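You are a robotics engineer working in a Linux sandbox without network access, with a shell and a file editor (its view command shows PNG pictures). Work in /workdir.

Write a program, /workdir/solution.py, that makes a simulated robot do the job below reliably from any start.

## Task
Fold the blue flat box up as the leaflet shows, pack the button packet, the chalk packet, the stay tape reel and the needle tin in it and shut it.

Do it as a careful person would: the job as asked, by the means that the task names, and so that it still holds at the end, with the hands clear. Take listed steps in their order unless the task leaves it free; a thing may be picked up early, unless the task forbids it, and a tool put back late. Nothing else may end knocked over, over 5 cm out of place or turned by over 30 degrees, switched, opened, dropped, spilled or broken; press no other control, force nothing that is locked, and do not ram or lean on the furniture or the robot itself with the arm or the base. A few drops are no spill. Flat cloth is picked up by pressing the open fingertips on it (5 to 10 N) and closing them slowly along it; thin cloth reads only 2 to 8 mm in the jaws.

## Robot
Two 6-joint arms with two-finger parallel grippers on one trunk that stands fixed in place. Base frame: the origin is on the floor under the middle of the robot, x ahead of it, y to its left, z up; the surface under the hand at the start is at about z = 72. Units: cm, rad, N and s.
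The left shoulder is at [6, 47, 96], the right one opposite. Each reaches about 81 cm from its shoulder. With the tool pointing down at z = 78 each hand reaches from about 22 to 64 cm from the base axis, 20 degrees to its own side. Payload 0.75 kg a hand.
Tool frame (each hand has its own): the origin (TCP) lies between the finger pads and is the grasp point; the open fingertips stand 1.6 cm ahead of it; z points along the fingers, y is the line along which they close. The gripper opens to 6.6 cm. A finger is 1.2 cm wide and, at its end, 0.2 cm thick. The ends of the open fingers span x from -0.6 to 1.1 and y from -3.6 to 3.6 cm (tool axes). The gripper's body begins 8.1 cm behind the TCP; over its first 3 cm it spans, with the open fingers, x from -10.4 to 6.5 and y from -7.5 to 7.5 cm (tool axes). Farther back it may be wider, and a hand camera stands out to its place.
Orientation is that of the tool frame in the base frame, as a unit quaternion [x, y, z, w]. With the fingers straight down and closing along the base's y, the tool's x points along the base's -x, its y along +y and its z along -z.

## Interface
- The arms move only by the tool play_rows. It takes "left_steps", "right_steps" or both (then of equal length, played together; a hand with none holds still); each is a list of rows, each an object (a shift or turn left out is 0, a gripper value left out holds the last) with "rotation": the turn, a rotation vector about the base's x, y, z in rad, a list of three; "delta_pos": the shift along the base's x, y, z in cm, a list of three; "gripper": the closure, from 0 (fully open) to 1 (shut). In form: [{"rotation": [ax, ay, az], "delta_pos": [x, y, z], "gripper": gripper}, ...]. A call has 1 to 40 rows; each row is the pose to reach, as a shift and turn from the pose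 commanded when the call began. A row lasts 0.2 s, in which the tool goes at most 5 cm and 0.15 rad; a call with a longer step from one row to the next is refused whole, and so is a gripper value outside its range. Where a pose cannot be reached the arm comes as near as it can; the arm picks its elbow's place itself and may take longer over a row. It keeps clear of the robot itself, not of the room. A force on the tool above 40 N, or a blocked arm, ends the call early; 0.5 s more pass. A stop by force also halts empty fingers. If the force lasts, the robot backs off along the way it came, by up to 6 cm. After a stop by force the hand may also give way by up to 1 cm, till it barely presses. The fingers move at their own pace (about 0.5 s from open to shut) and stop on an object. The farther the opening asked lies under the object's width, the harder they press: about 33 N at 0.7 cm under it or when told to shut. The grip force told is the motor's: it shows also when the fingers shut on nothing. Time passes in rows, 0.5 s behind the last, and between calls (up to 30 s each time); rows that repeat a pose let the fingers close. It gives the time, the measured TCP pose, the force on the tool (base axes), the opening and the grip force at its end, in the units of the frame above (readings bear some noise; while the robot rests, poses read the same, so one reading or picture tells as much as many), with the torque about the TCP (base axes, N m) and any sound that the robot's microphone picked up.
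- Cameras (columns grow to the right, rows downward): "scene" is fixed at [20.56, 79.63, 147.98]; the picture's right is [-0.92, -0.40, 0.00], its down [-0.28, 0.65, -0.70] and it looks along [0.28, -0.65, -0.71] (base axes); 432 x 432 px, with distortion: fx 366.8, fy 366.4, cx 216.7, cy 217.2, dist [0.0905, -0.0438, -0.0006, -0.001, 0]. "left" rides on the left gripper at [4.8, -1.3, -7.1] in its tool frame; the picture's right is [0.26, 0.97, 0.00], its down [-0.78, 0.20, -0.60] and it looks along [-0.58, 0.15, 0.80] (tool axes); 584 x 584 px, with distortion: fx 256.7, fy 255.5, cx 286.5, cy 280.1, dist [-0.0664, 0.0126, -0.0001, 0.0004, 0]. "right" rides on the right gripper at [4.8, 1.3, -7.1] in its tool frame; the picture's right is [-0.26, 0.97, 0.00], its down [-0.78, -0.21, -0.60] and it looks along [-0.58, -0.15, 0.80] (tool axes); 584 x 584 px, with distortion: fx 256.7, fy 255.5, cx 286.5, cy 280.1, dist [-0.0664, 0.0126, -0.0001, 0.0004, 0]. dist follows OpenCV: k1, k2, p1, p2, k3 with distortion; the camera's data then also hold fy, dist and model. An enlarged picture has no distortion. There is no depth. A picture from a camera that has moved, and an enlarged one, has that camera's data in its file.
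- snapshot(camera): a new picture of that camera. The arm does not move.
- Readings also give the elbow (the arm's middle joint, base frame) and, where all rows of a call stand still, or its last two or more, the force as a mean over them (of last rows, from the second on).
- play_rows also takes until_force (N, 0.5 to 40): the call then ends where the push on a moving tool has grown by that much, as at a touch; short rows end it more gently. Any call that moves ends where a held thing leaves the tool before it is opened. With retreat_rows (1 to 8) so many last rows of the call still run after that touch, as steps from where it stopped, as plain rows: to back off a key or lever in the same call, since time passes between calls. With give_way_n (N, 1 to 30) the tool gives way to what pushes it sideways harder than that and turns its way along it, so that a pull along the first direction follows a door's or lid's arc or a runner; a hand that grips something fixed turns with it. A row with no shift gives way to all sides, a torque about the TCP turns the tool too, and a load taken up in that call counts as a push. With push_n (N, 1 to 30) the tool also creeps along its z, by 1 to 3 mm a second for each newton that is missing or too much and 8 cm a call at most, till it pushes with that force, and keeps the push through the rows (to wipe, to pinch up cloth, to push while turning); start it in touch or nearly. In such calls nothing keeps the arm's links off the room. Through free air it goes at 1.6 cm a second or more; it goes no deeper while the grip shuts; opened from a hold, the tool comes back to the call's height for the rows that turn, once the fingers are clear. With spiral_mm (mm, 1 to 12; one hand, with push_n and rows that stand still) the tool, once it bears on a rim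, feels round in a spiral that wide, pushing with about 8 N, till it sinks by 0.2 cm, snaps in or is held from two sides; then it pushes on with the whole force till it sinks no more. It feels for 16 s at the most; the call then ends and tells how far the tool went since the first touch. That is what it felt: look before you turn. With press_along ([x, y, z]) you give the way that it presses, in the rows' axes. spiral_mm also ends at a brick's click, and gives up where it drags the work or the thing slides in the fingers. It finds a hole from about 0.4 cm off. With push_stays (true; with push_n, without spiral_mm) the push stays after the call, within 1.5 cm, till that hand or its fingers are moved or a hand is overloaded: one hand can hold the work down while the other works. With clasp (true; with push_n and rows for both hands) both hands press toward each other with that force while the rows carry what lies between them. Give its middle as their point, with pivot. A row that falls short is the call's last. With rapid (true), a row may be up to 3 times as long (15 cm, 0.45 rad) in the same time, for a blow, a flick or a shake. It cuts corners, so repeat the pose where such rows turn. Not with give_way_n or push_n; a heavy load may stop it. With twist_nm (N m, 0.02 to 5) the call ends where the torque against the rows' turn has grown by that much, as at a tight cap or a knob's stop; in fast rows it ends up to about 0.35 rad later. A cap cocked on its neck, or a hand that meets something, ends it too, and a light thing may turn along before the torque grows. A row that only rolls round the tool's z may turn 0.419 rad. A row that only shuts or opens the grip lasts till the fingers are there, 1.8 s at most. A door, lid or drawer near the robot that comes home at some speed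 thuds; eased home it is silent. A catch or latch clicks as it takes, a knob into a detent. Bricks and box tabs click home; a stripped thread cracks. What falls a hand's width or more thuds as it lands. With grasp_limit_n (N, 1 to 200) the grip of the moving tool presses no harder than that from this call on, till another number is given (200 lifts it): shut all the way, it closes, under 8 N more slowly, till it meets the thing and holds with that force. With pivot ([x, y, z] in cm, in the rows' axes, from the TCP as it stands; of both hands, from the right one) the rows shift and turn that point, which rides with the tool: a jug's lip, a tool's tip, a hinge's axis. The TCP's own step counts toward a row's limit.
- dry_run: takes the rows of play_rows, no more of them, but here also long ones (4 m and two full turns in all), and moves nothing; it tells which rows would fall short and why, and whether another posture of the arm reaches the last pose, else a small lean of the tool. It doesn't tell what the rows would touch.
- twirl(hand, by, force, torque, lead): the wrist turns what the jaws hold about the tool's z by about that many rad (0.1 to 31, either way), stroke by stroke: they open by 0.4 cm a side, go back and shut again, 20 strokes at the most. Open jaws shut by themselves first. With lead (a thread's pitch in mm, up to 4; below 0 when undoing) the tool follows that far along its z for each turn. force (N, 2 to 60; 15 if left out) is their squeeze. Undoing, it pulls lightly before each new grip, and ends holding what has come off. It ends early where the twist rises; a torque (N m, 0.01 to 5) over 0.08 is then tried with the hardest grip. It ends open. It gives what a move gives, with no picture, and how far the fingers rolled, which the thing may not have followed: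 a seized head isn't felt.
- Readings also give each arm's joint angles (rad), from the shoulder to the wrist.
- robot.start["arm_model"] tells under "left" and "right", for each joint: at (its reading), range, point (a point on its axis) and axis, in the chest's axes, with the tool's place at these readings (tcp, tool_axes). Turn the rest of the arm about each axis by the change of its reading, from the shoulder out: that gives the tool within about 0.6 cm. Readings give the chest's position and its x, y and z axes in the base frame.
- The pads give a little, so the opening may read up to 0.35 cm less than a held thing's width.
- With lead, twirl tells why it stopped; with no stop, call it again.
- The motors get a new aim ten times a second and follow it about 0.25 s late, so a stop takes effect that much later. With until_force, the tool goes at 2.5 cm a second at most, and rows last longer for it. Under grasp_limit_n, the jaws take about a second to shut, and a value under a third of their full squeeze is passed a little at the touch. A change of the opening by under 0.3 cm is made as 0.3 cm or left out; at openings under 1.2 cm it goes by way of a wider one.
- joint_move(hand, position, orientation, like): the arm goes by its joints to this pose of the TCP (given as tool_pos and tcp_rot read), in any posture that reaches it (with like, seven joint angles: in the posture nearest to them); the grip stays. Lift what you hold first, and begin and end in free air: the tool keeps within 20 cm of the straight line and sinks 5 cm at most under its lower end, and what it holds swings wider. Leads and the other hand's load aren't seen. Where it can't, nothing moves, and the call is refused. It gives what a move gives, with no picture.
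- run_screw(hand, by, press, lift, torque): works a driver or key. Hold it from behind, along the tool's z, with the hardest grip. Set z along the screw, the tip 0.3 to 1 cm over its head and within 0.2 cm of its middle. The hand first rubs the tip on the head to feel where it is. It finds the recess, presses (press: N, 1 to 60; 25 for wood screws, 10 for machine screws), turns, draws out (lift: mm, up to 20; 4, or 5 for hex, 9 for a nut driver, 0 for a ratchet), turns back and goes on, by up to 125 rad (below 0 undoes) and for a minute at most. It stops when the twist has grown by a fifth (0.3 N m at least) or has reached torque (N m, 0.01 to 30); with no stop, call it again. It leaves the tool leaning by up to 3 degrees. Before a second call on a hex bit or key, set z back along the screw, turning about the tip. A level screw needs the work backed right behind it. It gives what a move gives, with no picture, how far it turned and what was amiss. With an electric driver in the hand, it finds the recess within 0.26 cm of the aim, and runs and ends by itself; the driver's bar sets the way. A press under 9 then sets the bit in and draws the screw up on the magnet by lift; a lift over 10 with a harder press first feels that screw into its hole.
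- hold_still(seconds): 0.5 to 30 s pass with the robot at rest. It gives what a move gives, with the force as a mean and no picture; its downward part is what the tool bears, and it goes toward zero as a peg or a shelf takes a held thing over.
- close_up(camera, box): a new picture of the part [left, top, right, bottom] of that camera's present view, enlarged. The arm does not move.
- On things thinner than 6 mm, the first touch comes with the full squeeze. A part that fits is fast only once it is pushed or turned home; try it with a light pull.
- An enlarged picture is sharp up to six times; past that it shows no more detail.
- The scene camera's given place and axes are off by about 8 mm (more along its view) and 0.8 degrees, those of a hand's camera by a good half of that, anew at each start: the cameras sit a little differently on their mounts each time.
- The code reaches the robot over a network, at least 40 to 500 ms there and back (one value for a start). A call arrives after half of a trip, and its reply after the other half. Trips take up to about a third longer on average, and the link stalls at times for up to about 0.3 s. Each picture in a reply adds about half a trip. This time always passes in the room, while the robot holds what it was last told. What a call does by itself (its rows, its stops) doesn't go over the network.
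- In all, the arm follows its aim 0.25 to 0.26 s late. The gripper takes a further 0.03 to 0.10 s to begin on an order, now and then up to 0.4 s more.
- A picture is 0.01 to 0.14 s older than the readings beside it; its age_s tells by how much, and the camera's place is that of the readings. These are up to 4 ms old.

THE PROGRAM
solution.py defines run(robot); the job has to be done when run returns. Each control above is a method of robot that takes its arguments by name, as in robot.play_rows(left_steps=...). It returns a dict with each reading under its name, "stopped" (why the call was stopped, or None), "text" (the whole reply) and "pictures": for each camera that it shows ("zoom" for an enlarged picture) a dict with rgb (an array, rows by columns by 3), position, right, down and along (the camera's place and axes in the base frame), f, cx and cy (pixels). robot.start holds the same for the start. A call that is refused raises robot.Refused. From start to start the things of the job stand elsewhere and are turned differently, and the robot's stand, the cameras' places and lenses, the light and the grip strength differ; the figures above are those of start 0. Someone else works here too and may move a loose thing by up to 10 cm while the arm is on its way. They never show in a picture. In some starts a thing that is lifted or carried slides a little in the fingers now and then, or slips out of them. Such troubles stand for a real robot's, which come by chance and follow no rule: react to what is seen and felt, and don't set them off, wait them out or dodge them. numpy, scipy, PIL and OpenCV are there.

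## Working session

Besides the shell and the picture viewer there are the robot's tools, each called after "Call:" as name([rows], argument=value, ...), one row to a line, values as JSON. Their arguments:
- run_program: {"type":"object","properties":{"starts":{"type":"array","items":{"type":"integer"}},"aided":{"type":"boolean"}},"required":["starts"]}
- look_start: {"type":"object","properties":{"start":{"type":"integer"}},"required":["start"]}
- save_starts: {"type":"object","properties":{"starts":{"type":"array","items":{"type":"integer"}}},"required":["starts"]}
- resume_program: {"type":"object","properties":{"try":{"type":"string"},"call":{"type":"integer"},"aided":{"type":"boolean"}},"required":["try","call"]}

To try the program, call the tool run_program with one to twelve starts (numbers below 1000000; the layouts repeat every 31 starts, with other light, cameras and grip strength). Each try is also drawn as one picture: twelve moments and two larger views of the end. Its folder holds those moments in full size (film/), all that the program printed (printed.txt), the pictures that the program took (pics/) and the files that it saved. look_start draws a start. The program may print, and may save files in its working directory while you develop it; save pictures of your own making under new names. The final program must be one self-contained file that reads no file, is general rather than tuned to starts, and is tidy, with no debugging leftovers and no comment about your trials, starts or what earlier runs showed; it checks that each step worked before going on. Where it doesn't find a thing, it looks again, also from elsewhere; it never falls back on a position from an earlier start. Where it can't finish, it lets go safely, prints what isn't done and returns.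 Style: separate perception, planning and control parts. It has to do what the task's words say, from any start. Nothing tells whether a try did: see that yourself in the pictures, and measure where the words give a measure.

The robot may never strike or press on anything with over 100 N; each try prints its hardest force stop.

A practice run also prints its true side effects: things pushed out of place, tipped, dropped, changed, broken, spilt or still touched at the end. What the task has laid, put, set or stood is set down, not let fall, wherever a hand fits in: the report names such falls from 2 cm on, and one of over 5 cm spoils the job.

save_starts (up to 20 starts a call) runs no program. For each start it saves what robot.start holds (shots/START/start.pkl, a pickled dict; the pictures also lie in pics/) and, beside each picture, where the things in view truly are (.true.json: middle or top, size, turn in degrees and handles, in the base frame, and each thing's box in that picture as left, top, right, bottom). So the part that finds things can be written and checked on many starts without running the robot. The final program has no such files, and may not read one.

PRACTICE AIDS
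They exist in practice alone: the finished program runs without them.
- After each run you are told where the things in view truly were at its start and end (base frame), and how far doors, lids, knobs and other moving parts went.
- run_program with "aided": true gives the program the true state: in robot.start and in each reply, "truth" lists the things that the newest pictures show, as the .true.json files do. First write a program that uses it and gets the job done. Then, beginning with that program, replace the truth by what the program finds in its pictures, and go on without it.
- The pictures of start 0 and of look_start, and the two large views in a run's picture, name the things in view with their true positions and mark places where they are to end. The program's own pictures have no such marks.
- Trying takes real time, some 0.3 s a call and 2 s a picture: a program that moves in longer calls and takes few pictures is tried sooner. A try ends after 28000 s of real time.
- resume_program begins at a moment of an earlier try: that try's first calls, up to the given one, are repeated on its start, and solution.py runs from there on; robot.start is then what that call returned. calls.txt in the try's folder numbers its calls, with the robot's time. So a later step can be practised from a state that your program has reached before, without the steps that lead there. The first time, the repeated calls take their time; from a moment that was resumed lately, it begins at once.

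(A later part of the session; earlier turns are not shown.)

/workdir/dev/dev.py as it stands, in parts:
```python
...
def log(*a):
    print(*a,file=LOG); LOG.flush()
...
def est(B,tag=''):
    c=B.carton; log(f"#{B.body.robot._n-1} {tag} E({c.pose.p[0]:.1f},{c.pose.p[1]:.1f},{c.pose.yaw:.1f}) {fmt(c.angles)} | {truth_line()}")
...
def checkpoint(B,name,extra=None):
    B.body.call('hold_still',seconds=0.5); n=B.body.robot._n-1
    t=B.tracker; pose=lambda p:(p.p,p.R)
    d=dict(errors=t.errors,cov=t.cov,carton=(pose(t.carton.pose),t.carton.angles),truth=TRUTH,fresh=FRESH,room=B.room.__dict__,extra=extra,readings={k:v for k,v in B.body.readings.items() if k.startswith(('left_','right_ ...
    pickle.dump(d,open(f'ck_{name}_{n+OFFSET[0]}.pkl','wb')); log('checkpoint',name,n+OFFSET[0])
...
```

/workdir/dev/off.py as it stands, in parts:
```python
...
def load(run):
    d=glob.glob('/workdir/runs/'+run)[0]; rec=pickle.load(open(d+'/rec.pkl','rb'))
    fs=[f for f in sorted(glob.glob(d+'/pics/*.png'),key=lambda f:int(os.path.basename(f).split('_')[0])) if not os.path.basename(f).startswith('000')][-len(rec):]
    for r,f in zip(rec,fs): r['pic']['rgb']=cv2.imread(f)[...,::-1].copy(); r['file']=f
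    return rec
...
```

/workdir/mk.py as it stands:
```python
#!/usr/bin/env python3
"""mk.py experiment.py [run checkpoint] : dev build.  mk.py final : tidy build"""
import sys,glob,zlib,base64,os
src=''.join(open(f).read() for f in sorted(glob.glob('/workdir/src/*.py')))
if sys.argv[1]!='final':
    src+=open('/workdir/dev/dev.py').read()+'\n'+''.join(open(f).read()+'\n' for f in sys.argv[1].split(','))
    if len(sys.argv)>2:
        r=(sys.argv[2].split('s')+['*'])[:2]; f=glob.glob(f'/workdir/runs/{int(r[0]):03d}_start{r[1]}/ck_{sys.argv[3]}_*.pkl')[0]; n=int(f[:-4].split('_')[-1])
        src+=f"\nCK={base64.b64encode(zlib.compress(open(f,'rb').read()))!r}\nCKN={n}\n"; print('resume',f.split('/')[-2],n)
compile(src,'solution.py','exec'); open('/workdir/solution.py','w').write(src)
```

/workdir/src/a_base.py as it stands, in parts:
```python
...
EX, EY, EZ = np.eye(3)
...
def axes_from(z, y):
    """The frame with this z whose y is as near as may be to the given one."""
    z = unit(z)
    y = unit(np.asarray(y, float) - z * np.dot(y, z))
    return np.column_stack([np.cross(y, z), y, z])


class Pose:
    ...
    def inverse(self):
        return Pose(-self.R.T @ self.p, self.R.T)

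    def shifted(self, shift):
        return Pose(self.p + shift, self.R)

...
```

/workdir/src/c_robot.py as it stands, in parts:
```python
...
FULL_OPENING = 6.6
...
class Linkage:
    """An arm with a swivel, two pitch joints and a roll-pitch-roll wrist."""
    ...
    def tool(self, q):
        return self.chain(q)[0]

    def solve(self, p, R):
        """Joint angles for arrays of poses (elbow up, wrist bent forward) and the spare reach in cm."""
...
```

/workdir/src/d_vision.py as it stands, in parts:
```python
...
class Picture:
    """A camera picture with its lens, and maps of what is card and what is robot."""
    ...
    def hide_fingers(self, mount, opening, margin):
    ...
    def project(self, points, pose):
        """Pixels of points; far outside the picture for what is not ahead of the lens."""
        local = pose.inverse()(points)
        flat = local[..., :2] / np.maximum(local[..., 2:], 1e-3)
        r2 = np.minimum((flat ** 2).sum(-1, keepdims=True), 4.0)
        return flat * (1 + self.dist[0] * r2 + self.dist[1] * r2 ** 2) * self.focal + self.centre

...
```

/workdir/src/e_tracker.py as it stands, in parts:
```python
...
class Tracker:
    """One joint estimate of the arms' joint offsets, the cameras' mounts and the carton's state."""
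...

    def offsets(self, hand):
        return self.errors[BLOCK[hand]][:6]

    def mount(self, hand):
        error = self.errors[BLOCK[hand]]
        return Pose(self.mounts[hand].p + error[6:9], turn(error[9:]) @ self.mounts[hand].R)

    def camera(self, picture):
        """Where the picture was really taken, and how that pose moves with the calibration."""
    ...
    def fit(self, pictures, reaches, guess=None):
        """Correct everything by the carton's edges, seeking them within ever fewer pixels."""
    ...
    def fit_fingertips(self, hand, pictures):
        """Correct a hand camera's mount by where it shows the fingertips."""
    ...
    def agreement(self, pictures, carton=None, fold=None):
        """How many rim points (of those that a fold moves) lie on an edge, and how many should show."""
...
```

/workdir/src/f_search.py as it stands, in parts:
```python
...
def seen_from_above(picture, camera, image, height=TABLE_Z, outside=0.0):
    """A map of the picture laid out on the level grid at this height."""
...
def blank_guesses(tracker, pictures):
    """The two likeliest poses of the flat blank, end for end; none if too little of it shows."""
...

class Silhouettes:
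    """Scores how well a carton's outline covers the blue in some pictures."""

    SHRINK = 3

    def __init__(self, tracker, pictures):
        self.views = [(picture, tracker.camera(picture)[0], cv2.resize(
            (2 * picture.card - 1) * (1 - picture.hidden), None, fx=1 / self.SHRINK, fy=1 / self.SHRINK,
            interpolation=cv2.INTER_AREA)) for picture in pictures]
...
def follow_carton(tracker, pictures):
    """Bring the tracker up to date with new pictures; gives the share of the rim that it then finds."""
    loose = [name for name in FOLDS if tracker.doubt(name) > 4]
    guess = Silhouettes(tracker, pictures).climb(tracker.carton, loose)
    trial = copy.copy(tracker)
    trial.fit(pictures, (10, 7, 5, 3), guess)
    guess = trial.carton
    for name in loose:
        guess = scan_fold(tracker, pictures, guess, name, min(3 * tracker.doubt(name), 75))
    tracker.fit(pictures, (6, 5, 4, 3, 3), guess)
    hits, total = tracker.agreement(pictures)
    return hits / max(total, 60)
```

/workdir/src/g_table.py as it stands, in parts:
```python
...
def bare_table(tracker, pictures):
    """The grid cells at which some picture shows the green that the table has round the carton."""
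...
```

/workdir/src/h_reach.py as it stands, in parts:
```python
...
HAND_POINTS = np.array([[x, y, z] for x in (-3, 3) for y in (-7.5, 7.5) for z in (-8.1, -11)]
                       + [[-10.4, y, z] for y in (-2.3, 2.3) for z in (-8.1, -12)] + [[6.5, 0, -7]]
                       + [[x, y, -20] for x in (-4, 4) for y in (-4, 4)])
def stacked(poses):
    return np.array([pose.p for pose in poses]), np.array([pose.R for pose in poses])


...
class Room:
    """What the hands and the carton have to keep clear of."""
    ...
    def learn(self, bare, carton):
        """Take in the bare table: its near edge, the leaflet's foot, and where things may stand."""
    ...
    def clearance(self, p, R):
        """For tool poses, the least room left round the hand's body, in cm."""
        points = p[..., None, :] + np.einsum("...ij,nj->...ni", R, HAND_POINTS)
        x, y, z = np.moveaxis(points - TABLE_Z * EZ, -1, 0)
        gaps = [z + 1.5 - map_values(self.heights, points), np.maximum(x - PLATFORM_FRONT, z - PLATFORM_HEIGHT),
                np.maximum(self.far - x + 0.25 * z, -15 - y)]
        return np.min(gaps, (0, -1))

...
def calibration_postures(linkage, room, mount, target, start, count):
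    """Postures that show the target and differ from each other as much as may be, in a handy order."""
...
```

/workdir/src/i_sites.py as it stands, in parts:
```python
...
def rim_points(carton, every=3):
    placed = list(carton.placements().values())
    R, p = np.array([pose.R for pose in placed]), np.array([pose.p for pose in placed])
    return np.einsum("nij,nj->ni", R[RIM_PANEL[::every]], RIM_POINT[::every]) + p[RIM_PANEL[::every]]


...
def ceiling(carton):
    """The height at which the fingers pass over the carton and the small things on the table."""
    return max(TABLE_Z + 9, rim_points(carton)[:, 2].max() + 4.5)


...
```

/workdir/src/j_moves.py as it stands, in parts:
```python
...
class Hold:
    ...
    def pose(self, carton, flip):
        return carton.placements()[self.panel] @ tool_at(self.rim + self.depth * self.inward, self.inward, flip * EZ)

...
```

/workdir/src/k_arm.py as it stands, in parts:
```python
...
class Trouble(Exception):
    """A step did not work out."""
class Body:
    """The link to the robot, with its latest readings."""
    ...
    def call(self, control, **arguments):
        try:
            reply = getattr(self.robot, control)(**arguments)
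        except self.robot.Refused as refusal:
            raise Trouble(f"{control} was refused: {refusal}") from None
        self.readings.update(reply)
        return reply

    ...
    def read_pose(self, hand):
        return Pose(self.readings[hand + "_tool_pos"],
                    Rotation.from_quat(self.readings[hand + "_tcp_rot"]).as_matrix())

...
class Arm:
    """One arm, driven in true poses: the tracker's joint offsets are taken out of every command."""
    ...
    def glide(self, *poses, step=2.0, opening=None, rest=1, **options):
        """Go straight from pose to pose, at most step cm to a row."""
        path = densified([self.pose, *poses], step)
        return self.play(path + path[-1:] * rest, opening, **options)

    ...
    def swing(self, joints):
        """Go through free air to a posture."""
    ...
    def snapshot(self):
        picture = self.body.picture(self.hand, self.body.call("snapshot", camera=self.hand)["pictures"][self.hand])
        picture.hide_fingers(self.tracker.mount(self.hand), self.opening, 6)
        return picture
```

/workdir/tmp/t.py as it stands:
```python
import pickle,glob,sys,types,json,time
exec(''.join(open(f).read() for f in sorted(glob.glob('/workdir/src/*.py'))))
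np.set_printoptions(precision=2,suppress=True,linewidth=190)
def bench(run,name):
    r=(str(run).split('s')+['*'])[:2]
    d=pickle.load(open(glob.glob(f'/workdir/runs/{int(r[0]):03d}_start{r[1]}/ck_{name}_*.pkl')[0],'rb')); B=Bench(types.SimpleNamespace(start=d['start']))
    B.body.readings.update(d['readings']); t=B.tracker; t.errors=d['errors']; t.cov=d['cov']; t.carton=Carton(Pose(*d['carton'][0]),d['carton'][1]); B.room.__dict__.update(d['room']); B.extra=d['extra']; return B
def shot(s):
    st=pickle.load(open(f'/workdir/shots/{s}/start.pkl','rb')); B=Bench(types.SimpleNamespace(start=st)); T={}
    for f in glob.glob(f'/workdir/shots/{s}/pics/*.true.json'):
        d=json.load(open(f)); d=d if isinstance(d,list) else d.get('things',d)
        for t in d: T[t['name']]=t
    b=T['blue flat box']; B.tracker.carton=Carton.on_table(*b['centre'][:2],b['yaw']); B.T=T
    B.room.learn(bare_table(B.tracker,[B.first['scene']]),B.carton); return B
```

```bash
cd /workdir; cat > src/m_bench.py <<'E'


# ---------------------------------------------------------------- control: looking and getting about

PARKED = {"left": (28.0, 52.0, 104.0), "right": (28.0, -42.0, 104.0)}


class Bench:
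    """The two arms at the table, with all that is known of it."""

    def __init__(self, robot):
        self.body = body = Body(robot)
        self.first = {name: body.picture(name, data) for name, data in robot.start["pictures"].items()}
        hands = ("left", "right")
        chest = np.array(robot.start["chest position"])
        self.tracker = Tracker({hand: Linkage(robot.start["arm_model"][hand], chest) for hand in hands},
                               {hand: body.read_pose(hand).inverse() @ self.first[hand].pose for hand in hands})
        self.arms = {hand: Arm(body, self.tracker, hand) for hand in hands}
        self.left, self.right = self.arms.values()
        self.room = Room()
        for hand in hands:
            self.first[hand].hide_fingers(self.tracker.mount(hand), FULL_OPENING, 20)

    @property
    def carton(self):
        return self.tracker.carton

    def swing_is_clear(self, arm, start, end):
        poses = [arm.linkage.tool(q) for q in np.linspace(start, end, 14)[1:-1]]
        p, R = stacked(poses)
        lowest = (p[:, None] + np.einsum("nij,mj->nmi", R, HAND_POINTS))[..., 2].min()
        floor = min(ceiling(self.carton), arm.linkage.tool(start).p[2], arm.linkage.tool(end).p[2]) - 1.0
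        return self.room.clearance(p, R).min() > 1 and min(p[:, 2].min(), lowest + 2) > floor

    def travel(self, arm, joints):
        """Take the hand through free air to a posture, higher up if the straight swing is not clear."""
        start = arm.joints
        route = [joints]
        for rise in (0.2, 0.4, 0.6):
            if all(self.swing_is_clear(arm, a, b) for a, b in zip([start] + route, route)):
                break
            route = [(start + joints) / 2 - [0, rise, 0, 0, 0, 0], joints]
        for posture in route:
            if not arm.swing(posture):
                raise Trouble("the arm met something on its way")

    def park(self, arm):
        self.travel(arm, arm.linkage.solve(np.array(PARKED[arm.hand]), axes_from(-EZ, EY))[0])

    def leave(self, arm, back):
        """Draw the fingers back along themselves, then rise over the carton and open them."""
        drawn = arm.pose.shifted(-back * arm.pose.R[:, 2])
        arm.glide(drawn, rest=0)
        arm.glide(drawn.shifted(EZ * max(0.5, ceiling(self.carton) + 1 - drawn.p[2])), opening=FULL_OPENING,
                  rest=2, grasp_limit_n=200)

    def scene_picture(self, points=None):
        """A picture from the fixed camera, enlarged to show just these points if any are given."""
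        if points is None:
            return self.body.picture("scene", self.body.call("snapshot", camera="scene")["pictures"]["scene"])
        whole = self.first["scene"]
        pixels = whole.project(points, self.tracker.camera(whole)[0])
        size = min(np.ptp(pixels, axis=0).max() + 30, whole.size.min() - 1)
        corner = np.clip((pixels.min(0) + pixels.max(0) - size) / 2, 0, whole.size - 1 - size)
        reply = self.body.call("close_up", camera="scene", box=[int(v) for v in (*corner, *(corner + size))])
        return self.body.picture("scene", reply["pictures"]["zoom"])

    def tour(self, arm, target, count):
        """Pictures of the target out of several postures, which also show where the fingertips are."""
        pictures = []
        for posture in calibration_postures(arm.linkage, self.room, self.tracker.mount(arm.hand), target,
                                            arm.joints, count):
            self.travel(arm, posture)
            pictures.append(arm.snapshot())
        self.tracker.fit_fingertips(arm.hand, pictures)
        for picture in pictures:
            picture.hide_fingers(self.tracker.mount(arm.hand), FULL_OPENING, 6)
        return pictures

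    def survey(self):
        """Find the flat blank, learn the left arm's errors on it, and map the free table round it."""
        self.park(self.right)
        self.park(self.left)
        overviews = [self.first["scene"], self.first["left"], self.scene_picture(), self.left.snapshot()]
        guesses = blank_guesses(self.tracker, overviews)
        if not guesses:
            raise Trouble("the flat box was not found")
        self.tracker.carton = guesses[0]
        pictures = self.tour(self.left, self.carton.pose([0, 3, 0]), 7)
        self.park(self.left)
        pictures.append(self.scene_picture(rim_points(self.carton)))
        self.tracker = best_fit(self.tracker, pictures, blank_guesses(self.tracker, pictures), self.tracker)
        self.pictures = overviews + pictures
        self.room.learn(bare_table(self.tracker, overviews + pictures), self.carton)
E
python3 - <<'E'
import re
s=open('/workdir/src/m_bench.py').read()
s=s.replace('''        self.tracker = best_fit(self.tracker, pictures, blank_guesses(self.tracker, pictures), self.tracker)
''','''        if fit_blank(self.tracker, pictures) < 0.5:
            raise Trouble("the flat box was not made out")
''')
open('/workdir/src/m_bench.py','w').write(s)
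s=open('/workdir/src/f_search.py').read()
s=s.replace('''class Silhouettes:''','''def rim_share(tracker, pictures, fold=None):
    hits, total = tracker.agreement(pictures, fold=fold)
    return hits / max(total, 8 if fold else 60)


def fit_blank(tracker, pictures):
    """Set the tracker, calibration and all, by pictures of the flat blank; gives the share of the rim found."""
    trials = []
    for guess in blank_guesses(tracker, pictures):
        trials.append(copy.copy(tracker))
        trials[-1].carton = guess
        trials[-1].fit(pictures, (40, 40, 30, 30, 20, 20, 14, 10, 7, 5, 3, 3))
    tracker.adopt(max(trials, key=lambda trial: rim_share(trial, pictures), default=tracker))
    return rim_share(tracker, pictures)


class Silhouettes:''')
s=s.replace('''    hits, total = tracker.agreement(pictures)
    return hits / max(total, 60)
''','''    return rim_share(tracker, pictures)
''')
open('/workdir/src/f_search.py','w').write(s)
s=open('/workdir/src/e_tracker.py').read()
s=s.replace('''    def offsets(self, hand):''','''    def adopt(self, other):
        self.errors, self.carton, self.cov = other.errors, other.carton, other.cov

    def offsets(self, hand):''')
open('/workdir/src/e_tracker.py','w').write(s)
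E
cat > dev/x.py <<'E'
def experiment(B):
    B.survey(); est(B,'found'); log(rim_share(B.tracker,B.pictures[4:]),B.room.edge,B.room.far,time.process_time())
    pickle.dump([(p.camera,p.joints,dict(rgb=p.rgb,position=p.pose.p,along=p.pose.R[:,2],down=p.pose.R[:,1],f=p.focal[0],fy=p.focal[1],cx=p.centre[0],cy=p.centre[1],dist=p.dist)) for p in B.pictures],open('pics.pkl','wb'))
    checkpoint(B,'found')
E
./mk.py dev/x.py
```

```text
(no output)
```

Call:
run_program(starts=[0,3,8,10,14,15], aided=true)

```text
start 0: the program ran to its end; ended at 28 s after 21 calls; force stops 0; side effects: none; picture: runs/050_start0/film.png
truly, at the start (base frame, cm): blue flat box middle [44.5, 19.8, 72.1], turned 26.0 degrees; button packet middle [59.9, -22.7, 73.6], turned 144.0 degrees; blue flat box inside top [44.5, 19.9, 72.3], turned 26.0 degrees; chalk packet middle [47.9, -24.5, 73.6], turned 144.0 degrees; stay tape reel middle [53.0, -17.6, 73.6], turned 144.0 degrees; needle tin middle [54.8, -29.6, 73.6], turned 144.0 degrees; blue flat box left side middle [34.2, 14.7, 72.1], turned to 0.0 degrees (shut 90.0, open 0.0); blue flat box left front ear middle [38.6, 5.7, 72.1], turned to -0.0 degrees (shut 90.0, open 0.0); blue flat box left back ear middle [29.9, 23.4, 72.1], turned to 0.0 degrees (shut 90.0, open 0.0); blue flat box front wall middle [48.9, 11.0, 72.1], turned to -0.0 degrees (shut 90.0, open 0.0); blue flat box back wall middle [40.2, 28.5, 72.1], turned to -0.0 degrees (shut 90.0, open 0.0); blue flat box wall top middle [50.0, 8.6, 72.1], turned to -0.0 degrees (shut 90.0, open 0.0); blue flat box inner wall middle [51.2, 6.2, 72.1], turned to -0.0 degrees (shut 90.0, open 0.0); blue flat box left lid wing middle [26.6,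 32.5, 72.1], turned to 0.0 degrees (shut 90.0, open 0.0); trimmings board middle [53.9, -23.6, 72.4], turned 144.0 degrees; blue flat box lid middle [36.1, 36.8, 72.1], turned to -0.0 degrees (shut 90.0, open 0.0)
truly, at the end (base frame, cm): blue flat box middle [44.5, 19.8, 72.1], turned 26.0 degrees; button packet middle [59.9, -22.7, 73.6], turned 144.0 degrees; blue flat box inside top [44.5, 19.9, 72.3], turned 26.0 degrees; chalk packet middle [47.9, -24.5, 73.6], turned 144.0 degrees; stay tape reel middle [53.0, -17.6, 73.6], turned 144.0 degrees; needle tin middle [54.8, -29.6, 73.6], turned 144.0 degrees; blue flat box lid flap middle [32.2, 44.7, 72.1], turned to 0.0 degrees (shut 90.0, open 0.0); blue flat box lid middle [36.1, 36.8, 72.1], turned to -0.0 degrees (shut 90.0, open 0.0); blue flat box left lid wing middle [26.6, 32.5, 72.1], turned to 0.0 degrees (shut 90.0, open 0.0); blue flat box right lid wing middle [45.4, 41.7, 72.1], turned to 0.0 degrees (shut 90.0, open 0.0); blue flat box back wall middle [40.2, 28.5, 72.1], turned to -0.0 degrees (shut 90.0, open 0.0); blue flat box left back ear middle [29.9, 23.4, 72.1], turned to 0.0 degrees (shut 90.0, open 0.0); blue flat box right back ear middle [50.5, 33.6, 72.1], turned to 0.0 degrees (shut 90.0, open 0.0); trimmings board middle [53.9, -23.6, 72.4], turned 144.0 degrees
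truly, parts that move: blue flat box left side turns from 90 (shut) to 0 (open) degrees: 0 at the start, 0 to 0 on the way, 0 at the end; blue flat box left front ear turns from 90 (shut) to 0 (open) degrees: -0 at the start, -0 to -0 on the way, -0 at the end; blue flat box left back ear turns from 90 (shut) to 0 (open) degrees: 0 at the start, 0 to 0 on the way, 0 at the end; blue flat box front wall turns from 90 (shut) to 0 (open) degrees: -0 at the start, -0 to -0 on the way, -0 at the end; blue flat box back wall turns from 90 (shut) to 0 (open) degrees: -0 at the start, -0 to -0 on the way, -0 at the end; blue flat box wall top turns from 90 (shut) to 0 (open) degrees: -0 at the start, -0 to -0 on the way, -0 at the end; blue flat box inner wall turns from 90 (shut) to 0 (open) degrees: -0 at the start, -0 to -0 on the way, -0 at the end; blue flat box left lid wing turns from 90 (shut) to 0 (open) degrees: 0 at the start, 0 to 0 on the way, 0 at the end

start 3: the program ran to its end; ended at 28 s after 21 calls; force stops 0; side effects: none; picture: runs/050_start3/film.png
truly, at the start (base frame, cm): blue flat box middle [40.1, 34.4, 72.1], turned 31.0 degrees; button packet middle [39.2, -2.7, 73.6], turned -127.0 degrees; blue flat box inside top [40.0, 34.6, 72.3], turned 31.0 degrees; chalk packet middle [40.8, -14.7, 73.6], turned -127.0 degrees; stay tape reel middle [34.0, -9.5, 73.6], turned -127.0 degrees; needle tin middle [46.0, -7.9, 73.6], turned -127.0 degrees; trimmings board middle [40.0, -8.7, 72.4], turned -127.0 degrees; blue flat box left front ear middle [35.5, 19.9, 72.1], turned to -0.0 degrees (shut 90.0, open 0.0); blue flat box left side middle [30.3, 28.4, 72.1], turned to 0.0 degrees (shut 90.0, open 0.0); blue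 flat box front wall middle [45.2, 26.1, 72.1], turned to -0.0 degrees (shut 90.0, open 0.0); blue flat box wall top middle [46.6, 23.8, 72.1], turned to -0.0 degrees (shut 90.0, open 0.0); blue flat box inner wall middle [48.0, 21.6, 72.1], turned to 0.0 degrees (shut 90.0, open 0.0); blue flat box left back ear middle [25.2, 36.7, 72.1], turned to 0.0 degrees (shut 90.0, open 0.0); blue flat box back wall middle [35.0, 42.8, 72.1], turned to -0.0 degrees (shut 90.0, open 0.0); blue flat box right front ear middle [55.1, 31.9, 72.1], turned to -0.0 degrees (shut 90.0, open 0.0); blue flat box right side middle [49.9, 40.5, 72.1], turned to 0.0 degrees (shut 90.0, open 0.0)
truly, at the end (base frame, cm): blue flat box middle [40.1, 34.4, 72.1], turned 31.0 degrees; button packet middle [39.2, -2.7, 73.6], turned -127.0 degrees; blue flat box inside top [40.0, 34.6, 72.3], turned 31.0 degrees; chalk packet middle [40.8, -14.7, 73.6], turned -127.0 degrees; stay tape reel middle [34.0, -9.5, 73.6], turned -127.0 degrees; needle tin middle [46.0, -7.9, 73.6], turned -127.0 degrees; blue flat box lid middle [30.2, 50.7, 72.1], turned to 0.0 degrees (shut 90.0, open 0.0); blue flat box lid flap middle [25.6, 58.2, 72.1], turned to 0.0 degrees (shut 90.0, open 0.0); blue flat box left lid wing middle [21.1, 45.5, 72.1], turned to 0.0 degrees (shut 90.0, open 0.0); blue flat box back wall middle [35.0, 42.8, 72.1], turned to -0.0 degrees (shut 90.0, open 0.0); blue flat box right lid wing middle [38.9, 56.4, 72.1], turned to 0.0 degrees (shut 90.0, open 0.0); blue flat box left back ear middle [25.2, 36.7, 72.1], turned to 0.0 degrees (shut 90.0, open 0.0); blue flat box right back ear middle [44.8, 48.7, 72.1], turned to 0.0 degrees (shut 90.0, open 0.0); work basket middle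 [54.5, -38.0, 76.5], turned 0.0 degrees; blue flat box left side middle [30.3, 28.4, 72.1], turned to 0.0 degrees (shut 90.0, open 0.0); beige shorts middle [56.6, -37.4, 75.7], its own corners (two of the hem, then the upper outer ends) [[57.6, -32.8, 72.5], [44.6, -33.7, 72.5], [44.8, -44.2, 73.0], [59.6, -46.7, 72.6]], the middle of its top edge [49.0, -39.4, 72.5], 18% lying open
truly, parts that move: blue flat box left front ear turns from 90 (shut) to 0 (open) degrees: -0 at the start, -0 to -0 on the way, -0 at the end; blue flat box left side turns from 90 (shut) to 0 (open) degrees: 0 at the start, 0 to 0 on the way, 0 at the end; blue flat box front wall turns from 90 (shut) to 0 (open) degrees: -0 at the start, -0 to -0 on the way, -0 at the end; blue flat box wall top turns from 90 (shut) to 0 (open) degrees: -0 at the start, -0 to -0 on the way, -0 at the end; blue flat box inner wall turns from 90 (shut) to 0 (open) degrees: 0 at the start, 0 to 0 on the way, 0 at the end; blue flat box left back ear turns from 90 (shut) to 0 (open) degrees: 0 at the start, 0 to 0 on the way, 0 at the end; blue flat box back wall turns from 90 (shut) to 0 (open) degrees: -0 at the start, -0 to -0 on the way, -0 at the end; blue flat box right front ear turns from 90 (shut) to 0 (open) degrees: -0 at the start, -0 to -0 on the way, -0 at the end

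start 8: the program ran to its end; ended at 34 s after 21 calls; force stops 0; side effects: none; picture: runs/050_start8/film.png
truly, at the start (base frame, cm): blue flat box middle [31.6, 27.9, 72.1], turned -14.0 degrees; button packet middle [44.7, -3.1, 73.6], turned 98.0 degrees; blue flat box inside top [31.7, 28.1, 72.3], turned -14.0 degrees; chalk packet middle [34.9, 4.2, 73.6], turned 98.0 degrees; stay tape reel middle [43.4, 5.4, 73.6], turned 98.0 degrees; needle tin middle [36.1, -4.3, 73.6], turned 98.0 degrees; blue flat box right side middle [42.8, 25.2, 72.1], turned to 0.0 degrees (shut 90.0, open 0.0); blue flat box right back ear middle [45.1, 34.6, 72.1], turned to 0.0 degrees (shut 90.0, open 0.0); blue flat box back wall middle [34.0, 37.4, 72.1], turned to -0.0 degrees (shut 90.0, open 0.0); trimmings board middle [39.8, 0.6, 72.4], turned 98.0 degrees; blue flat box right front ear middle [40.4, 15.5, 72.1], turned to -0.0 degrees (shut 90.0, open 0.0); blue flat box right lid wing middle [46.4, 44.2, 72.1], turned to 0.0 degrees (shut 90.0, open 0.0); blue flat box inner wall middle [28.0, 13.2, 72.1], turned to 0.0 degrees (shut 90.0, open 0.0); blue flat box front wall middle [29.3, 18.4, 72.1], turned to -0.0 degrees (shut 90.0, open 0.0); blue flat box lid middle [36.2, 46.4, 72.1], turned to 0.0 degrees (shut 90.0, open 0.0); blue flat box wall top middle [28.7, 15.8, 72.1], turned to -0.0 degrees (shut 90.0, open 0.0)
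truly, at the end (base frame, cm): blue flat box middle [31.6, 27.9, 72.1], turned -14.0 degrees; button packet middle [44.7, -3.1, 73.6], turned 98.0 degrees; blue flat box inside top [31.7, 28.1, 72.3], turned -14.0 degrees; chalk packet middle [34.9, 4.2, 73.6], turned 98.0 degrees; stay tape reel middle [43.4, 5.4, 73.6], turned 98.0 degrees; needle tin middle [36.1, -4.3, 73.6], turned 98.0 degrees; blue flat box left lid wing middle [26.0, 49.2, 72.1], turned to 0.0 degrees (shut 90.0, open 0.0); blue flat box lid middle [36.2, 46.4, 72.1], turned to 0.0 degrees (shut 90.0, open 0.0); blue flat box lid flap middle [38.3, 54.9, 72.1], turned to 0.0 degrees (shut 90.0, open 0.0); blue flat box left back ear middle [22.8, 40.1, 72.1], turned to 0.0 degrees (shut 90.0, open 0.0); blue flat box back wall middle [34.0, 37.4, 72.1], turned to -0.0 degrees (shut 90.0, open 0.0); blue flat box right lid wing middle [46.4, 44.2, 72.1], turned to 0.0 degrees (shut 90.0, open 0.0); blue flat box left side middle [20.4, 30.7, 72.1], turned to 0.0 degrees (shut 90.0, open 0.0); work basket middle [54.5, -43.0, 76.5], turned 0.0 degrees; blue flat box right back ear middle [45.1, 34.6, 72.1], turned to 0.0 degrees (shut 90.0, open 0.0); beige shorts middle [56.6, -42.4, 75.7], its own corners (two of the hem, then the upper outer ends) [[57.6, -37.8, 72.5], [44.6, -38.7, 72.5], [44.8, -49.2, 73.0], [59.6, -51.7, 72.6]], the middle of its top edge [49.0, -44.4, 72.5], 18% lying open
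truly, parts that move: blue flat box right side turns from 90 (shut) to 0 (open) degrees: 0 at the start, 0 to 0 on the way, 0 at the end; blue flat box right back ear turns from 90 (shut) to 0 (open) degrees: 0 at the start, 0 to 0 on the way, 0 at the end; blue flat box back wall turns from 90 (shut) to 0 (open) degrees: -0 at the start, -0 to -0 on the way, -0 at the end; blue flat box right front ear turns from 90 (shut) to 0 (open) degrees: -0 at the start, -0 to -0 on the way, -0 at the end; blue flat box right lid wing turns from 90 (shut) to 0 (open) degrees: 0 at the start, 0 to 0 on the way, 0 at the end; blue flat box inner wall turns from 90 (shut) to 0 (open) degrees: 0 at the start, 0 to 0 on the way, 0 at the end; blue flat box front wall turns from 90 (shut) to 0 (open) degrees: -0 at the start, -0 to -0 on the way, -0 at the end; blue flat box lid turns from 90 (shut) to 0 (open) degrees: 0 at the start, 0 to 0 on the way, 0 at the end

start 10: the program ran to its end; ended at 35 s after 21 calls; force stops 0; side effects: none; picture: runs/050_start10/film.png
truly, at the start (base frame, cm): blue flat box middle [35.7, 34.3, 72.1], turned -107.0 degrees; button packet middle [42.1, -0.9, 73.6], turned 104.0 degrees; blue flat box inside top [35.9, 34.3, 72.3], turned -107.0 degrees; chalk packet middle [31.7, 5.5, 73.6], turned 104.0 degrees; stay tape reel middle [40.1, 7.5, 73.6], turned 104.0 degrees; needle tin middle [33.7, -2.9, 73.6], turned 104.0 degrees; trimmings board middle [36.9, 2.3, 72.4], turned 104.0 degrees; blue flat box right side middle [32.4, 23.3, 72.1], turned to 0.0 degrees (shut 90.0, open 0.0); blue flat box front wall middle [26.3, 37.1, 72.1], turned to -0.0 degrees (shut 90.0, open 0.0); blue flat box wall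 top middle [23.8, 37.9, 72.1], turned to -0.0 degrees (shut 90.0, open 0.0); blue flat box right back ear middle [41.7, 20.5, 72.1], turned to 0.0 degrees (shut 90.0, open 0.0); blue flat box inner wall middle [21.2, 38.6, 72.1], turned to 0.0 degrees (shut 90.0, open 0.0); blue flat box right front ear middle [22.9, 26.2, 72.1], turned to -0.0 degrees (shut 90.0, open 0.0); blue flat box left front ear middle [29.4, 48.2, 72.1], turned to -0.0 degrees (shut 90.0, open 0.0); blue flat box left side middle [39.0, 45.4, 72.1], turned to 0.0 degrees (shut 90.0, open 0.0); blue flat box back wall middle [45.1, 31.5, 72.1], turned to -0.0 degrees (shut 90.0, open 0.0)
truly, at the end (base frame, cm): blue flat box middle [35.7, 34.3, 72.1], turned -107.0 degrees; button packet middle [42.1, -0.9, 73.6], turned 104.0 degrees; blue flat box inside top [35.9, 34.3, 72.3], turned -107.0 degrees; chalk packet middle [31.7, 5.5, 73.6], turned 104.0 degrees; stay tape reel middle [40.1, 7.5, 73.6], turned 104.0 degrees; needle tin middle [33.7, -2.9, 73.6], turned 104.0 degrees; blue flat box left front ear middle [29.4, 48.2, 72.1], turned to -0.0 degrees (shut 90.0, open 0.0); blue flat box left side middle [39.0, 45.4, 72.1], turned to 0.0 degrees (shut 90.0, open 0.0); blue flat box wall top middle [23.8, 37.9, 72.1], turned to -0.0 degrees (shut 90.0, open 0.0); blue flat box inner wall middle [21.2, 38.6, 72.1], turned to 0.0 degrees (shut 90.0, open 0.0); blue flat box front wall middle [26.3, 37.1, 72.1], turned to -0.0 degrees (shut 90.0, open 0.0); blue flat box left back ear middle [48.3, 42.6, 72.1], turned to 0.0 degrees (shut 90.0, open 0.0); work basket middle [54.5, -33.0, 76.5], turned 0.0 degrees; blue flat box right front ear middle [22.9, 26.2, 72.1], turned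 to -0.0 degrees (shut 90.0, open 0.0); beige shorts middle [56.6, -32.4, 75.7], its own corners (two of the hem, then the upper outer ends) [[57.6, -27.8, 72.5], [44.6, -28.7, 72.5], [44.8, -39.2, 73.0], [59.6, -41.7, 72.6]], the middle of its top edge [49.0, -34.4, 72.5], 18% lying open; blue flat box back wall middle [45.1, 31.5, 72.1], turned to -0.0 degrees (shut 90.0, open 0.0)
truly, parts that move: blue flat box right side turns from 90 (shut) to 0 (open) degrees: 0 at the start, 0 to 0 on the way, 0 at the end; blue flat box front wall turns from 90 (shut) to 0 (open) degrees: -0 at the start, -0 to -0 on the way, -0 at the end; blue flat box wall top turns from 90 (shut) to 0 (open) degrees: -0 at the start, -0 to -0 on the way, -0 at the end; blue flat box right back ear turns from 90 (shut) to 0 (open) degrees: 0 at the start, 0 to 0 on the way, 0 at the end; blue flat box inner wall turns from 90 (shut) to 0 (open) degrees: 0 at the start, 0 to 0 on the way, 0 at the end; blue flat box right front ear turns from 90 (shut) to 0 (open) degrees: -0 at the start, -0 to -0 on the way, -0 at the end; blue flat box left front ear turns from 90 (shut) to 0 (open) degrees: -0 at the start, -0 to -0 on the way, -0 at the end; blue flat box left side turns from 90 (shut) to 0 (open) degrees: 0 at the start, 0 to 0 on the way, 0 at the end

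start 14: the program ran to its end; ended at 31 s after 21 calls; force stops 0; side effects: none; picture: runs/050_start14/film.png
truly, at the start (base frame, cm): blue flat box middle [28.9, 27.0, 72.1], turned -19.0 degrees; button packet middle [39.3, 0.2, 73.6], turned -177.0 degrees; blue flat box inside top [28.9, 27.2, 72.3], turned -19.0 degrees; chalk packet middle [31.2, -8.9, 73.6], turned -177.0 degrees; stay tape reel middle [30.7, -0.3, 73.6], turned -177.0 degrees; needle tin middle [39.8, -8.4, 73.6], turned -177.0 degrees; trimmings board middle [35.2, -4.3, 72.4], turned -177.0 degrees; blue flat box right front ear middle [36.6, 13.9, 72.1], turned to -0.0 degrees (shut 90.0, open 0.0); blue flat box inner wall middle [24.0, 12.7, 72.1], turned to 0.0 degrees (shut 90.0, open 0.0); blue flat box right lid wing middle [45.0, 42.0, 72.1], turned to 0.0 degrees (shut 90.0, open 0.0); blue flat box wall top middle [24.9, 15.2, 72.1], turned to -0.0 degrees (shut 90.0, open 0.0); blue flat box right back ear middle [42.9, 32.5, 72.1], turned to 0.0 degrees (shut 90.0, open 0.0); blue flat box lid middle [34.9, 45.0, 72.1], turned to 0.0 degrees (shut 90.0, open 0.0); blue flat box back wall middle [32.0, 36.3, 72.1], turned to -0.0 degrees (shut 90.0, open 0.0); blue flat box front wall middle [25.7, 17.7, 72.1], turned to -0.0 degrees (shut 90.0, open 0.0); blue flat box lid flap middle [37.7, 53.4, 72.1], turned to 0.0 degrees (shut 90.0, open 0.0)
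truly, at the end (base frame, cm): blue flat box middle [28.9, 27.0, 72.1], turned -19.0 degrees; button packet middle [39.3, 0.2, 73.6], turned -177.0 degrees; blue flat box inside top [28.9, 27.2, 72.3], turned -19.0 degrees; chalk packet middle [31.2, -8.9, 73.6], turned -177.0 degrees; stay tape reel middle [30.7, -0.3, 73.6], turned -177.0 degrees; needle tin middle [39.8, -8.4, 73.6], turned -177.0 degrees; blue flat box left lid wing middle [25.1, 48.7, 72.1], turned to 0.0 degrees (shut 90.0, open 0.0); blue flat box lid middle [34.9, 45.0, 72.1], turned to 0.0 degrees (shut 90.0, open 0.0); blue flat box lid flap middle [37.7, 53.4, 72.1], turned to 0.0 degrees (shut 90.0, open 0.0); blue flat box left back ear middle [21.1, 39.9, 72.1], turned to 0.0 degrees (shut 90.0, open 0.0); blue flat box back wall middle [32.0, 36.3, 72.1], turned to -0.0 degrees (shut 90.0, open 0.0); blue flat box right lid wing middle [45.0, 42.0, 72.1], turned to 0.0 degrees (shut 90.0, open 0.0); blue flat box left side middle [17.9, 30.7, 72.1], turned to 0.0 degrees (shut 90.0, open 0.0); work basket middle [54.5, -43.0, 76.5], turned 0.0 degrees; beige shorts middle [56.6, -42.4, 75.7], its own corners (two of the hem, then the upper outer ends) [[57.6, -37.8, 72.5], [44.6, -38.7, 72.5], [44.8, -49.2, 73.0], [59.6, -51.7, 72.6]], the middle of its top edge [49.0, -44.4, 72.5], 18% lying open; blue flat box right back ear middle [42.9, 32.5, 72.1], turned to 0.0 degrees (shut 90.0, open 0.0)
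truly, parts that move: blue flat box right front ear turns from 90 (shut) to 0 (open) degrees: -0 at the start, -0 to -0 on the way, -0 at the end; blue flat box inner wall turns from 90 (shut) to 0 (open) degrees: 0 at the start, 0 to 0 on the way, 0 at the end; blue flat box right lid wing turns from 90 (shut) to 0 (open) degrees: 0 at the start, 0 to 0 on the way, 0 at the end; blue flat box wall top turns from 90 (shut) to 0 (open) degrees: -0 at the start, -0 to -0 on the way, -0 at the end; blue flat box right back ear turns from 90 (shut) to 0 (open) degrees: 0 at the start, 0 to 0 on the way, 0 at the end; blue flat box lid turns from 90 (shut) to 0 (open) degrees: 0 at the start, 0 to 0 on the way, 0 at the end; blue flat box back wall turns from 90 (shut) to 0 (open) degrees: -0 at the start, -0 to -0 on the way, -0 at the end; blue flat box front wall turns from 90 (shut) to 0 (open) degrees: -0 at the start, -0 to -0 on the way, -0 at the end

start 15: the program ran to its end; ended at 34 s after 21 calls; force stops 0; side effects: none; picture: runs/050_start15/film.png
truly, at the start (base frame, cm): blue flat box middle [39.3, 12.4, 72.1], turned -16.0 degrees; button packet middle [42.3, -16.4, 73.6], turned 172.0 degrees; blue flat box inside top [39.4, 12.5, 72.3], turned -16.0 degrees; chalk packet middle [32.6, -23.8, 73.6], turned 172.0 degrees; stay tape reel middle [33.8, -15.3, 73.6], turned 172.0 degrees; needle tin middle [41.1, -25.0, 73.6], turned 172.0 degrees; blue flat box front wall middle [36.7, 2.9, 72.1], turned to -0.0 degrees (shut 90.0, open 0.0); blue flat box wall top middle [36.0, 0.4, 72.1], turned to -0.0 degrees (shut 90.0, open 0.0); blue flat box right front ear middle [47.7, -0.4, 72.1], turned to -0.0 degrees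 (shut 90.0, open 0.0); blue flat box right side middle [50.4, 9.3, 72.1], turned to 0.0 degrees (shut 90.0, open 0.0); blue flat box inner wall middle [35.3, -2.2, 72.1], turned to 0.0 degrees (shut 90.0, open 0.0); blue flat box back wall middle [42.0, 21.8, 72.1], turned to -0.0 degrees (shut 90.0, open 0.0); blue flat box left front ear middle [25.6, 5.8, 72.1], turned to -0.0 degrees (shut 90.0, open 0.0); blue flat box left side middle [28.3, 15.5, 72.1], turned to 0.0 degrees (shut 90.0, open 0.0); blue flat box right back ear middle [53.0, 18.6, 72.1], turned to 0.0 degrees (shut 90.0, open 0.0); trimmings board middle [37.4, -20.1, 72.4], turned 172.0 degrees
truly, at the end (base frame, cm): blue flat box middle [39.3, 12.4, 72.1], turned -16.0 degrees; button packet middle [42.3, -16.4, 73.6], turned 172.0 degrees; blue flat box inside top [39.4, 12.5, 72.3], turned -16.0 degrees; chalk packet middle [32.6, -23.8, 73.6], turned 172.0 degrees; stay tape reel middle [33.8, -15.3, 73.6], turned 172.0 degrees; needle tin middle [41.1, -25.0, 73.6], turned 172.0 degrees; blue flat box left lid wing middle [34.5, 33.8, 72.1], turned to 0.0 degrees (shut 90.0, open 0.0); blue flat box lid flap middle [46.8, 39.2, 72.1], turned to 0.0 degrees (shut 90.0, open 0.0); trimmings board middle [37.4, -20.1, 72.4], turned 172.0 degrees; blue flat box lid middle [44.5, 30.7, 72.1], turned to 0.0 degrees (shut 90.0, open 0.0); blue flat box left back ear middle [30.9, 24.8, 72.1], turned to 0.0 degrees (shut 90.0, open 0.0); work basket middle [59.5, -53.0, 76.5], turned 0.0 degrees; beige shorts middle [61.6, -52.4, 75.7], its own corners (two of the hem, then the upper outer ends) [[62.6, -47.8, 72.5], [49.6, -48.7, 72.5], [49.8, -59.2, 73.0], [64.6, -61.7, 72.6]], the middle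 of its top edge [54.0, -54.4, 72.5], 18% lying open; pressing cloth middle [59.4, 65.1, 74.4], its own corners [[58.4, 63.0, 73.7], [52.0, 75.5, 73.1], [55.7, 73.8, 75.0], [73.2, 54.8, 72.1]], 28% lying open
truly, parts that move: blue flat box front wall turns from 90 (shut) to 0 (open) degrees: -0 at the start, -0 to -0 on the way, -0 at the end; blue flat box wall top turns from 90 (shut) to 0 (open) degrees: -0 at the start, -0 to -0 on the way, -0 at the end; blue flat box right front ear turns from 90 (shut) to 0 (open) degrees: -0 at the start, -0 to -0 on the way, -0 at the end; blue flat box right side turns from 90 (shut) to 0 (open) degrees: 0 at the start, 0 to 0 on the way, 0 at the end; blue flat box inner wall turns from 90 (shut) to 0 (open) degrees: 0 at the start, 0 to 0 on the way, 0 at the end; blue flat box back wall turns from 90 (shut) to 0 (open) degrees: -0 at the start, -0 to -0 on the way, -0 at the end; blue flat box left front ear turns from 90 (shut) to 0 (open) degrees: -0 at the start, -0 to -0 on the way, -0 at the end; blue flat box left side turns from 90 (shut) to 0 (open) degrees: 0 at the start, 0 to 0 on the way, 0 at the end
```

```bash
cd /workdir; cat runs/050*/log.txt | cut -c1-200
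```

```text
#20 found E(43.9,19.1,25.5)  | T(44.5,19.8,26) 
0.8920863309352518 28.0 75.0 2.7551714
checkpoint found 21
end #21 clock 28.0 real 38
#20 found E(35.9,34.1,-107.0)  | T(35.7,34.3,-107) 
0.8589743589743589 17.0 70.0 2.807119658
checkpoint found 21
end #21 clock 34.6 real 45
#20 found E(28.9,27.3,-18.2)  | T(28.9,27.0,-19) 
0.723792160437557 16.8 67.0 2.744942754
checkpoint found 21
end #21 clock 30.5 real 42
#20 found E(39.6,12.9,-15.5)  | T(39.3,12.4,-16) 
0.8714285714285714 18.5 72.5 2.801589025
checkpoint found 21
end #21 clock 34.0 real 43
#20 found E(41.3,34.7,31.8)  | T(40.1,34.4,31) 
0.8880597014925373 19.5 65.0 2.758500063
checkpoint found 21
end #21 clock 27.9 real 38
#20 found E(31.3,27.7,-14.2)  | T(31.6,27.9,-14) 
0.8428967154728928 14.0 65.0 2.805752539
checkpoint found 21
end #21 clock 33.7 real 45
```

```bash
cd /workdir; cat >> tmp/t.py <<'E'
def survey_pics(run):
    r=(str(run).split('s')+['*'])[:2]
    return [Picture(c,d,j) for c,j,d in pickle.load(open(glob.glob(f'/workdir/runs/{int(r[0]):03d}_start{r[1]}/pics.pkl')[0],'rb'))]
def truth(s):
    T={}
    for f in glob.glob(f'/workdir/shots/{s}/pics/*.true.json'):
        d=json.load(open(f)); d=d if isinstance(d,list) else d.get('things',d)
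        for t in d: T[t['name']]=t
    return T
def topview(a): return np.ascontiguousarray(a[::-1,::-1].swapaxes(0,1)[::1,:])
E
cat > tmp/u.py <<'E'
exec(open('/workdir/tmp/t.py').read())
rows=[]
for s in (0,3,8,10,14,15):
    B=bench(f'50s{s}','found'); P=survey_pics(f'50s{s}')
    ims=np.array([seen_from_above(p,B.tracker.camera(p)[0],np.float32(p.rgb)*(1-p.hidden[...,None]*0)) for p in P])
    ok=ims.sum(-1)>5
    im=np.nan_to_num(np.nanmedian(np.where(ok[...,None],ims,np.nan),0)).astype(np.uint8)
    e=cv2.Canny(B.room.free*255,50,100)>0; im[e]=(255,0,0); im[:,int((B.room.edge+10)*2)]=(255,255,0); im[:,int((B.room.far+10)*2)]=(255,255,0)
    rows.append(cv2.resize(topview(im),None,fx=1.6,fy=1.6))
cv2.imwrite('/workdir/tmp/s.png',np.vstack([np.hstack(rows[:3]),np.hstack(rows[3:])])[...,::-1])
E
python3 tmp/u.py 2>&1 | grep -v Warn
```

```text
  im=np.nan_to_num(np.nanmedian(np.where(ok[...,None],ims,np.nan),0)).astype(np.uint8)
```

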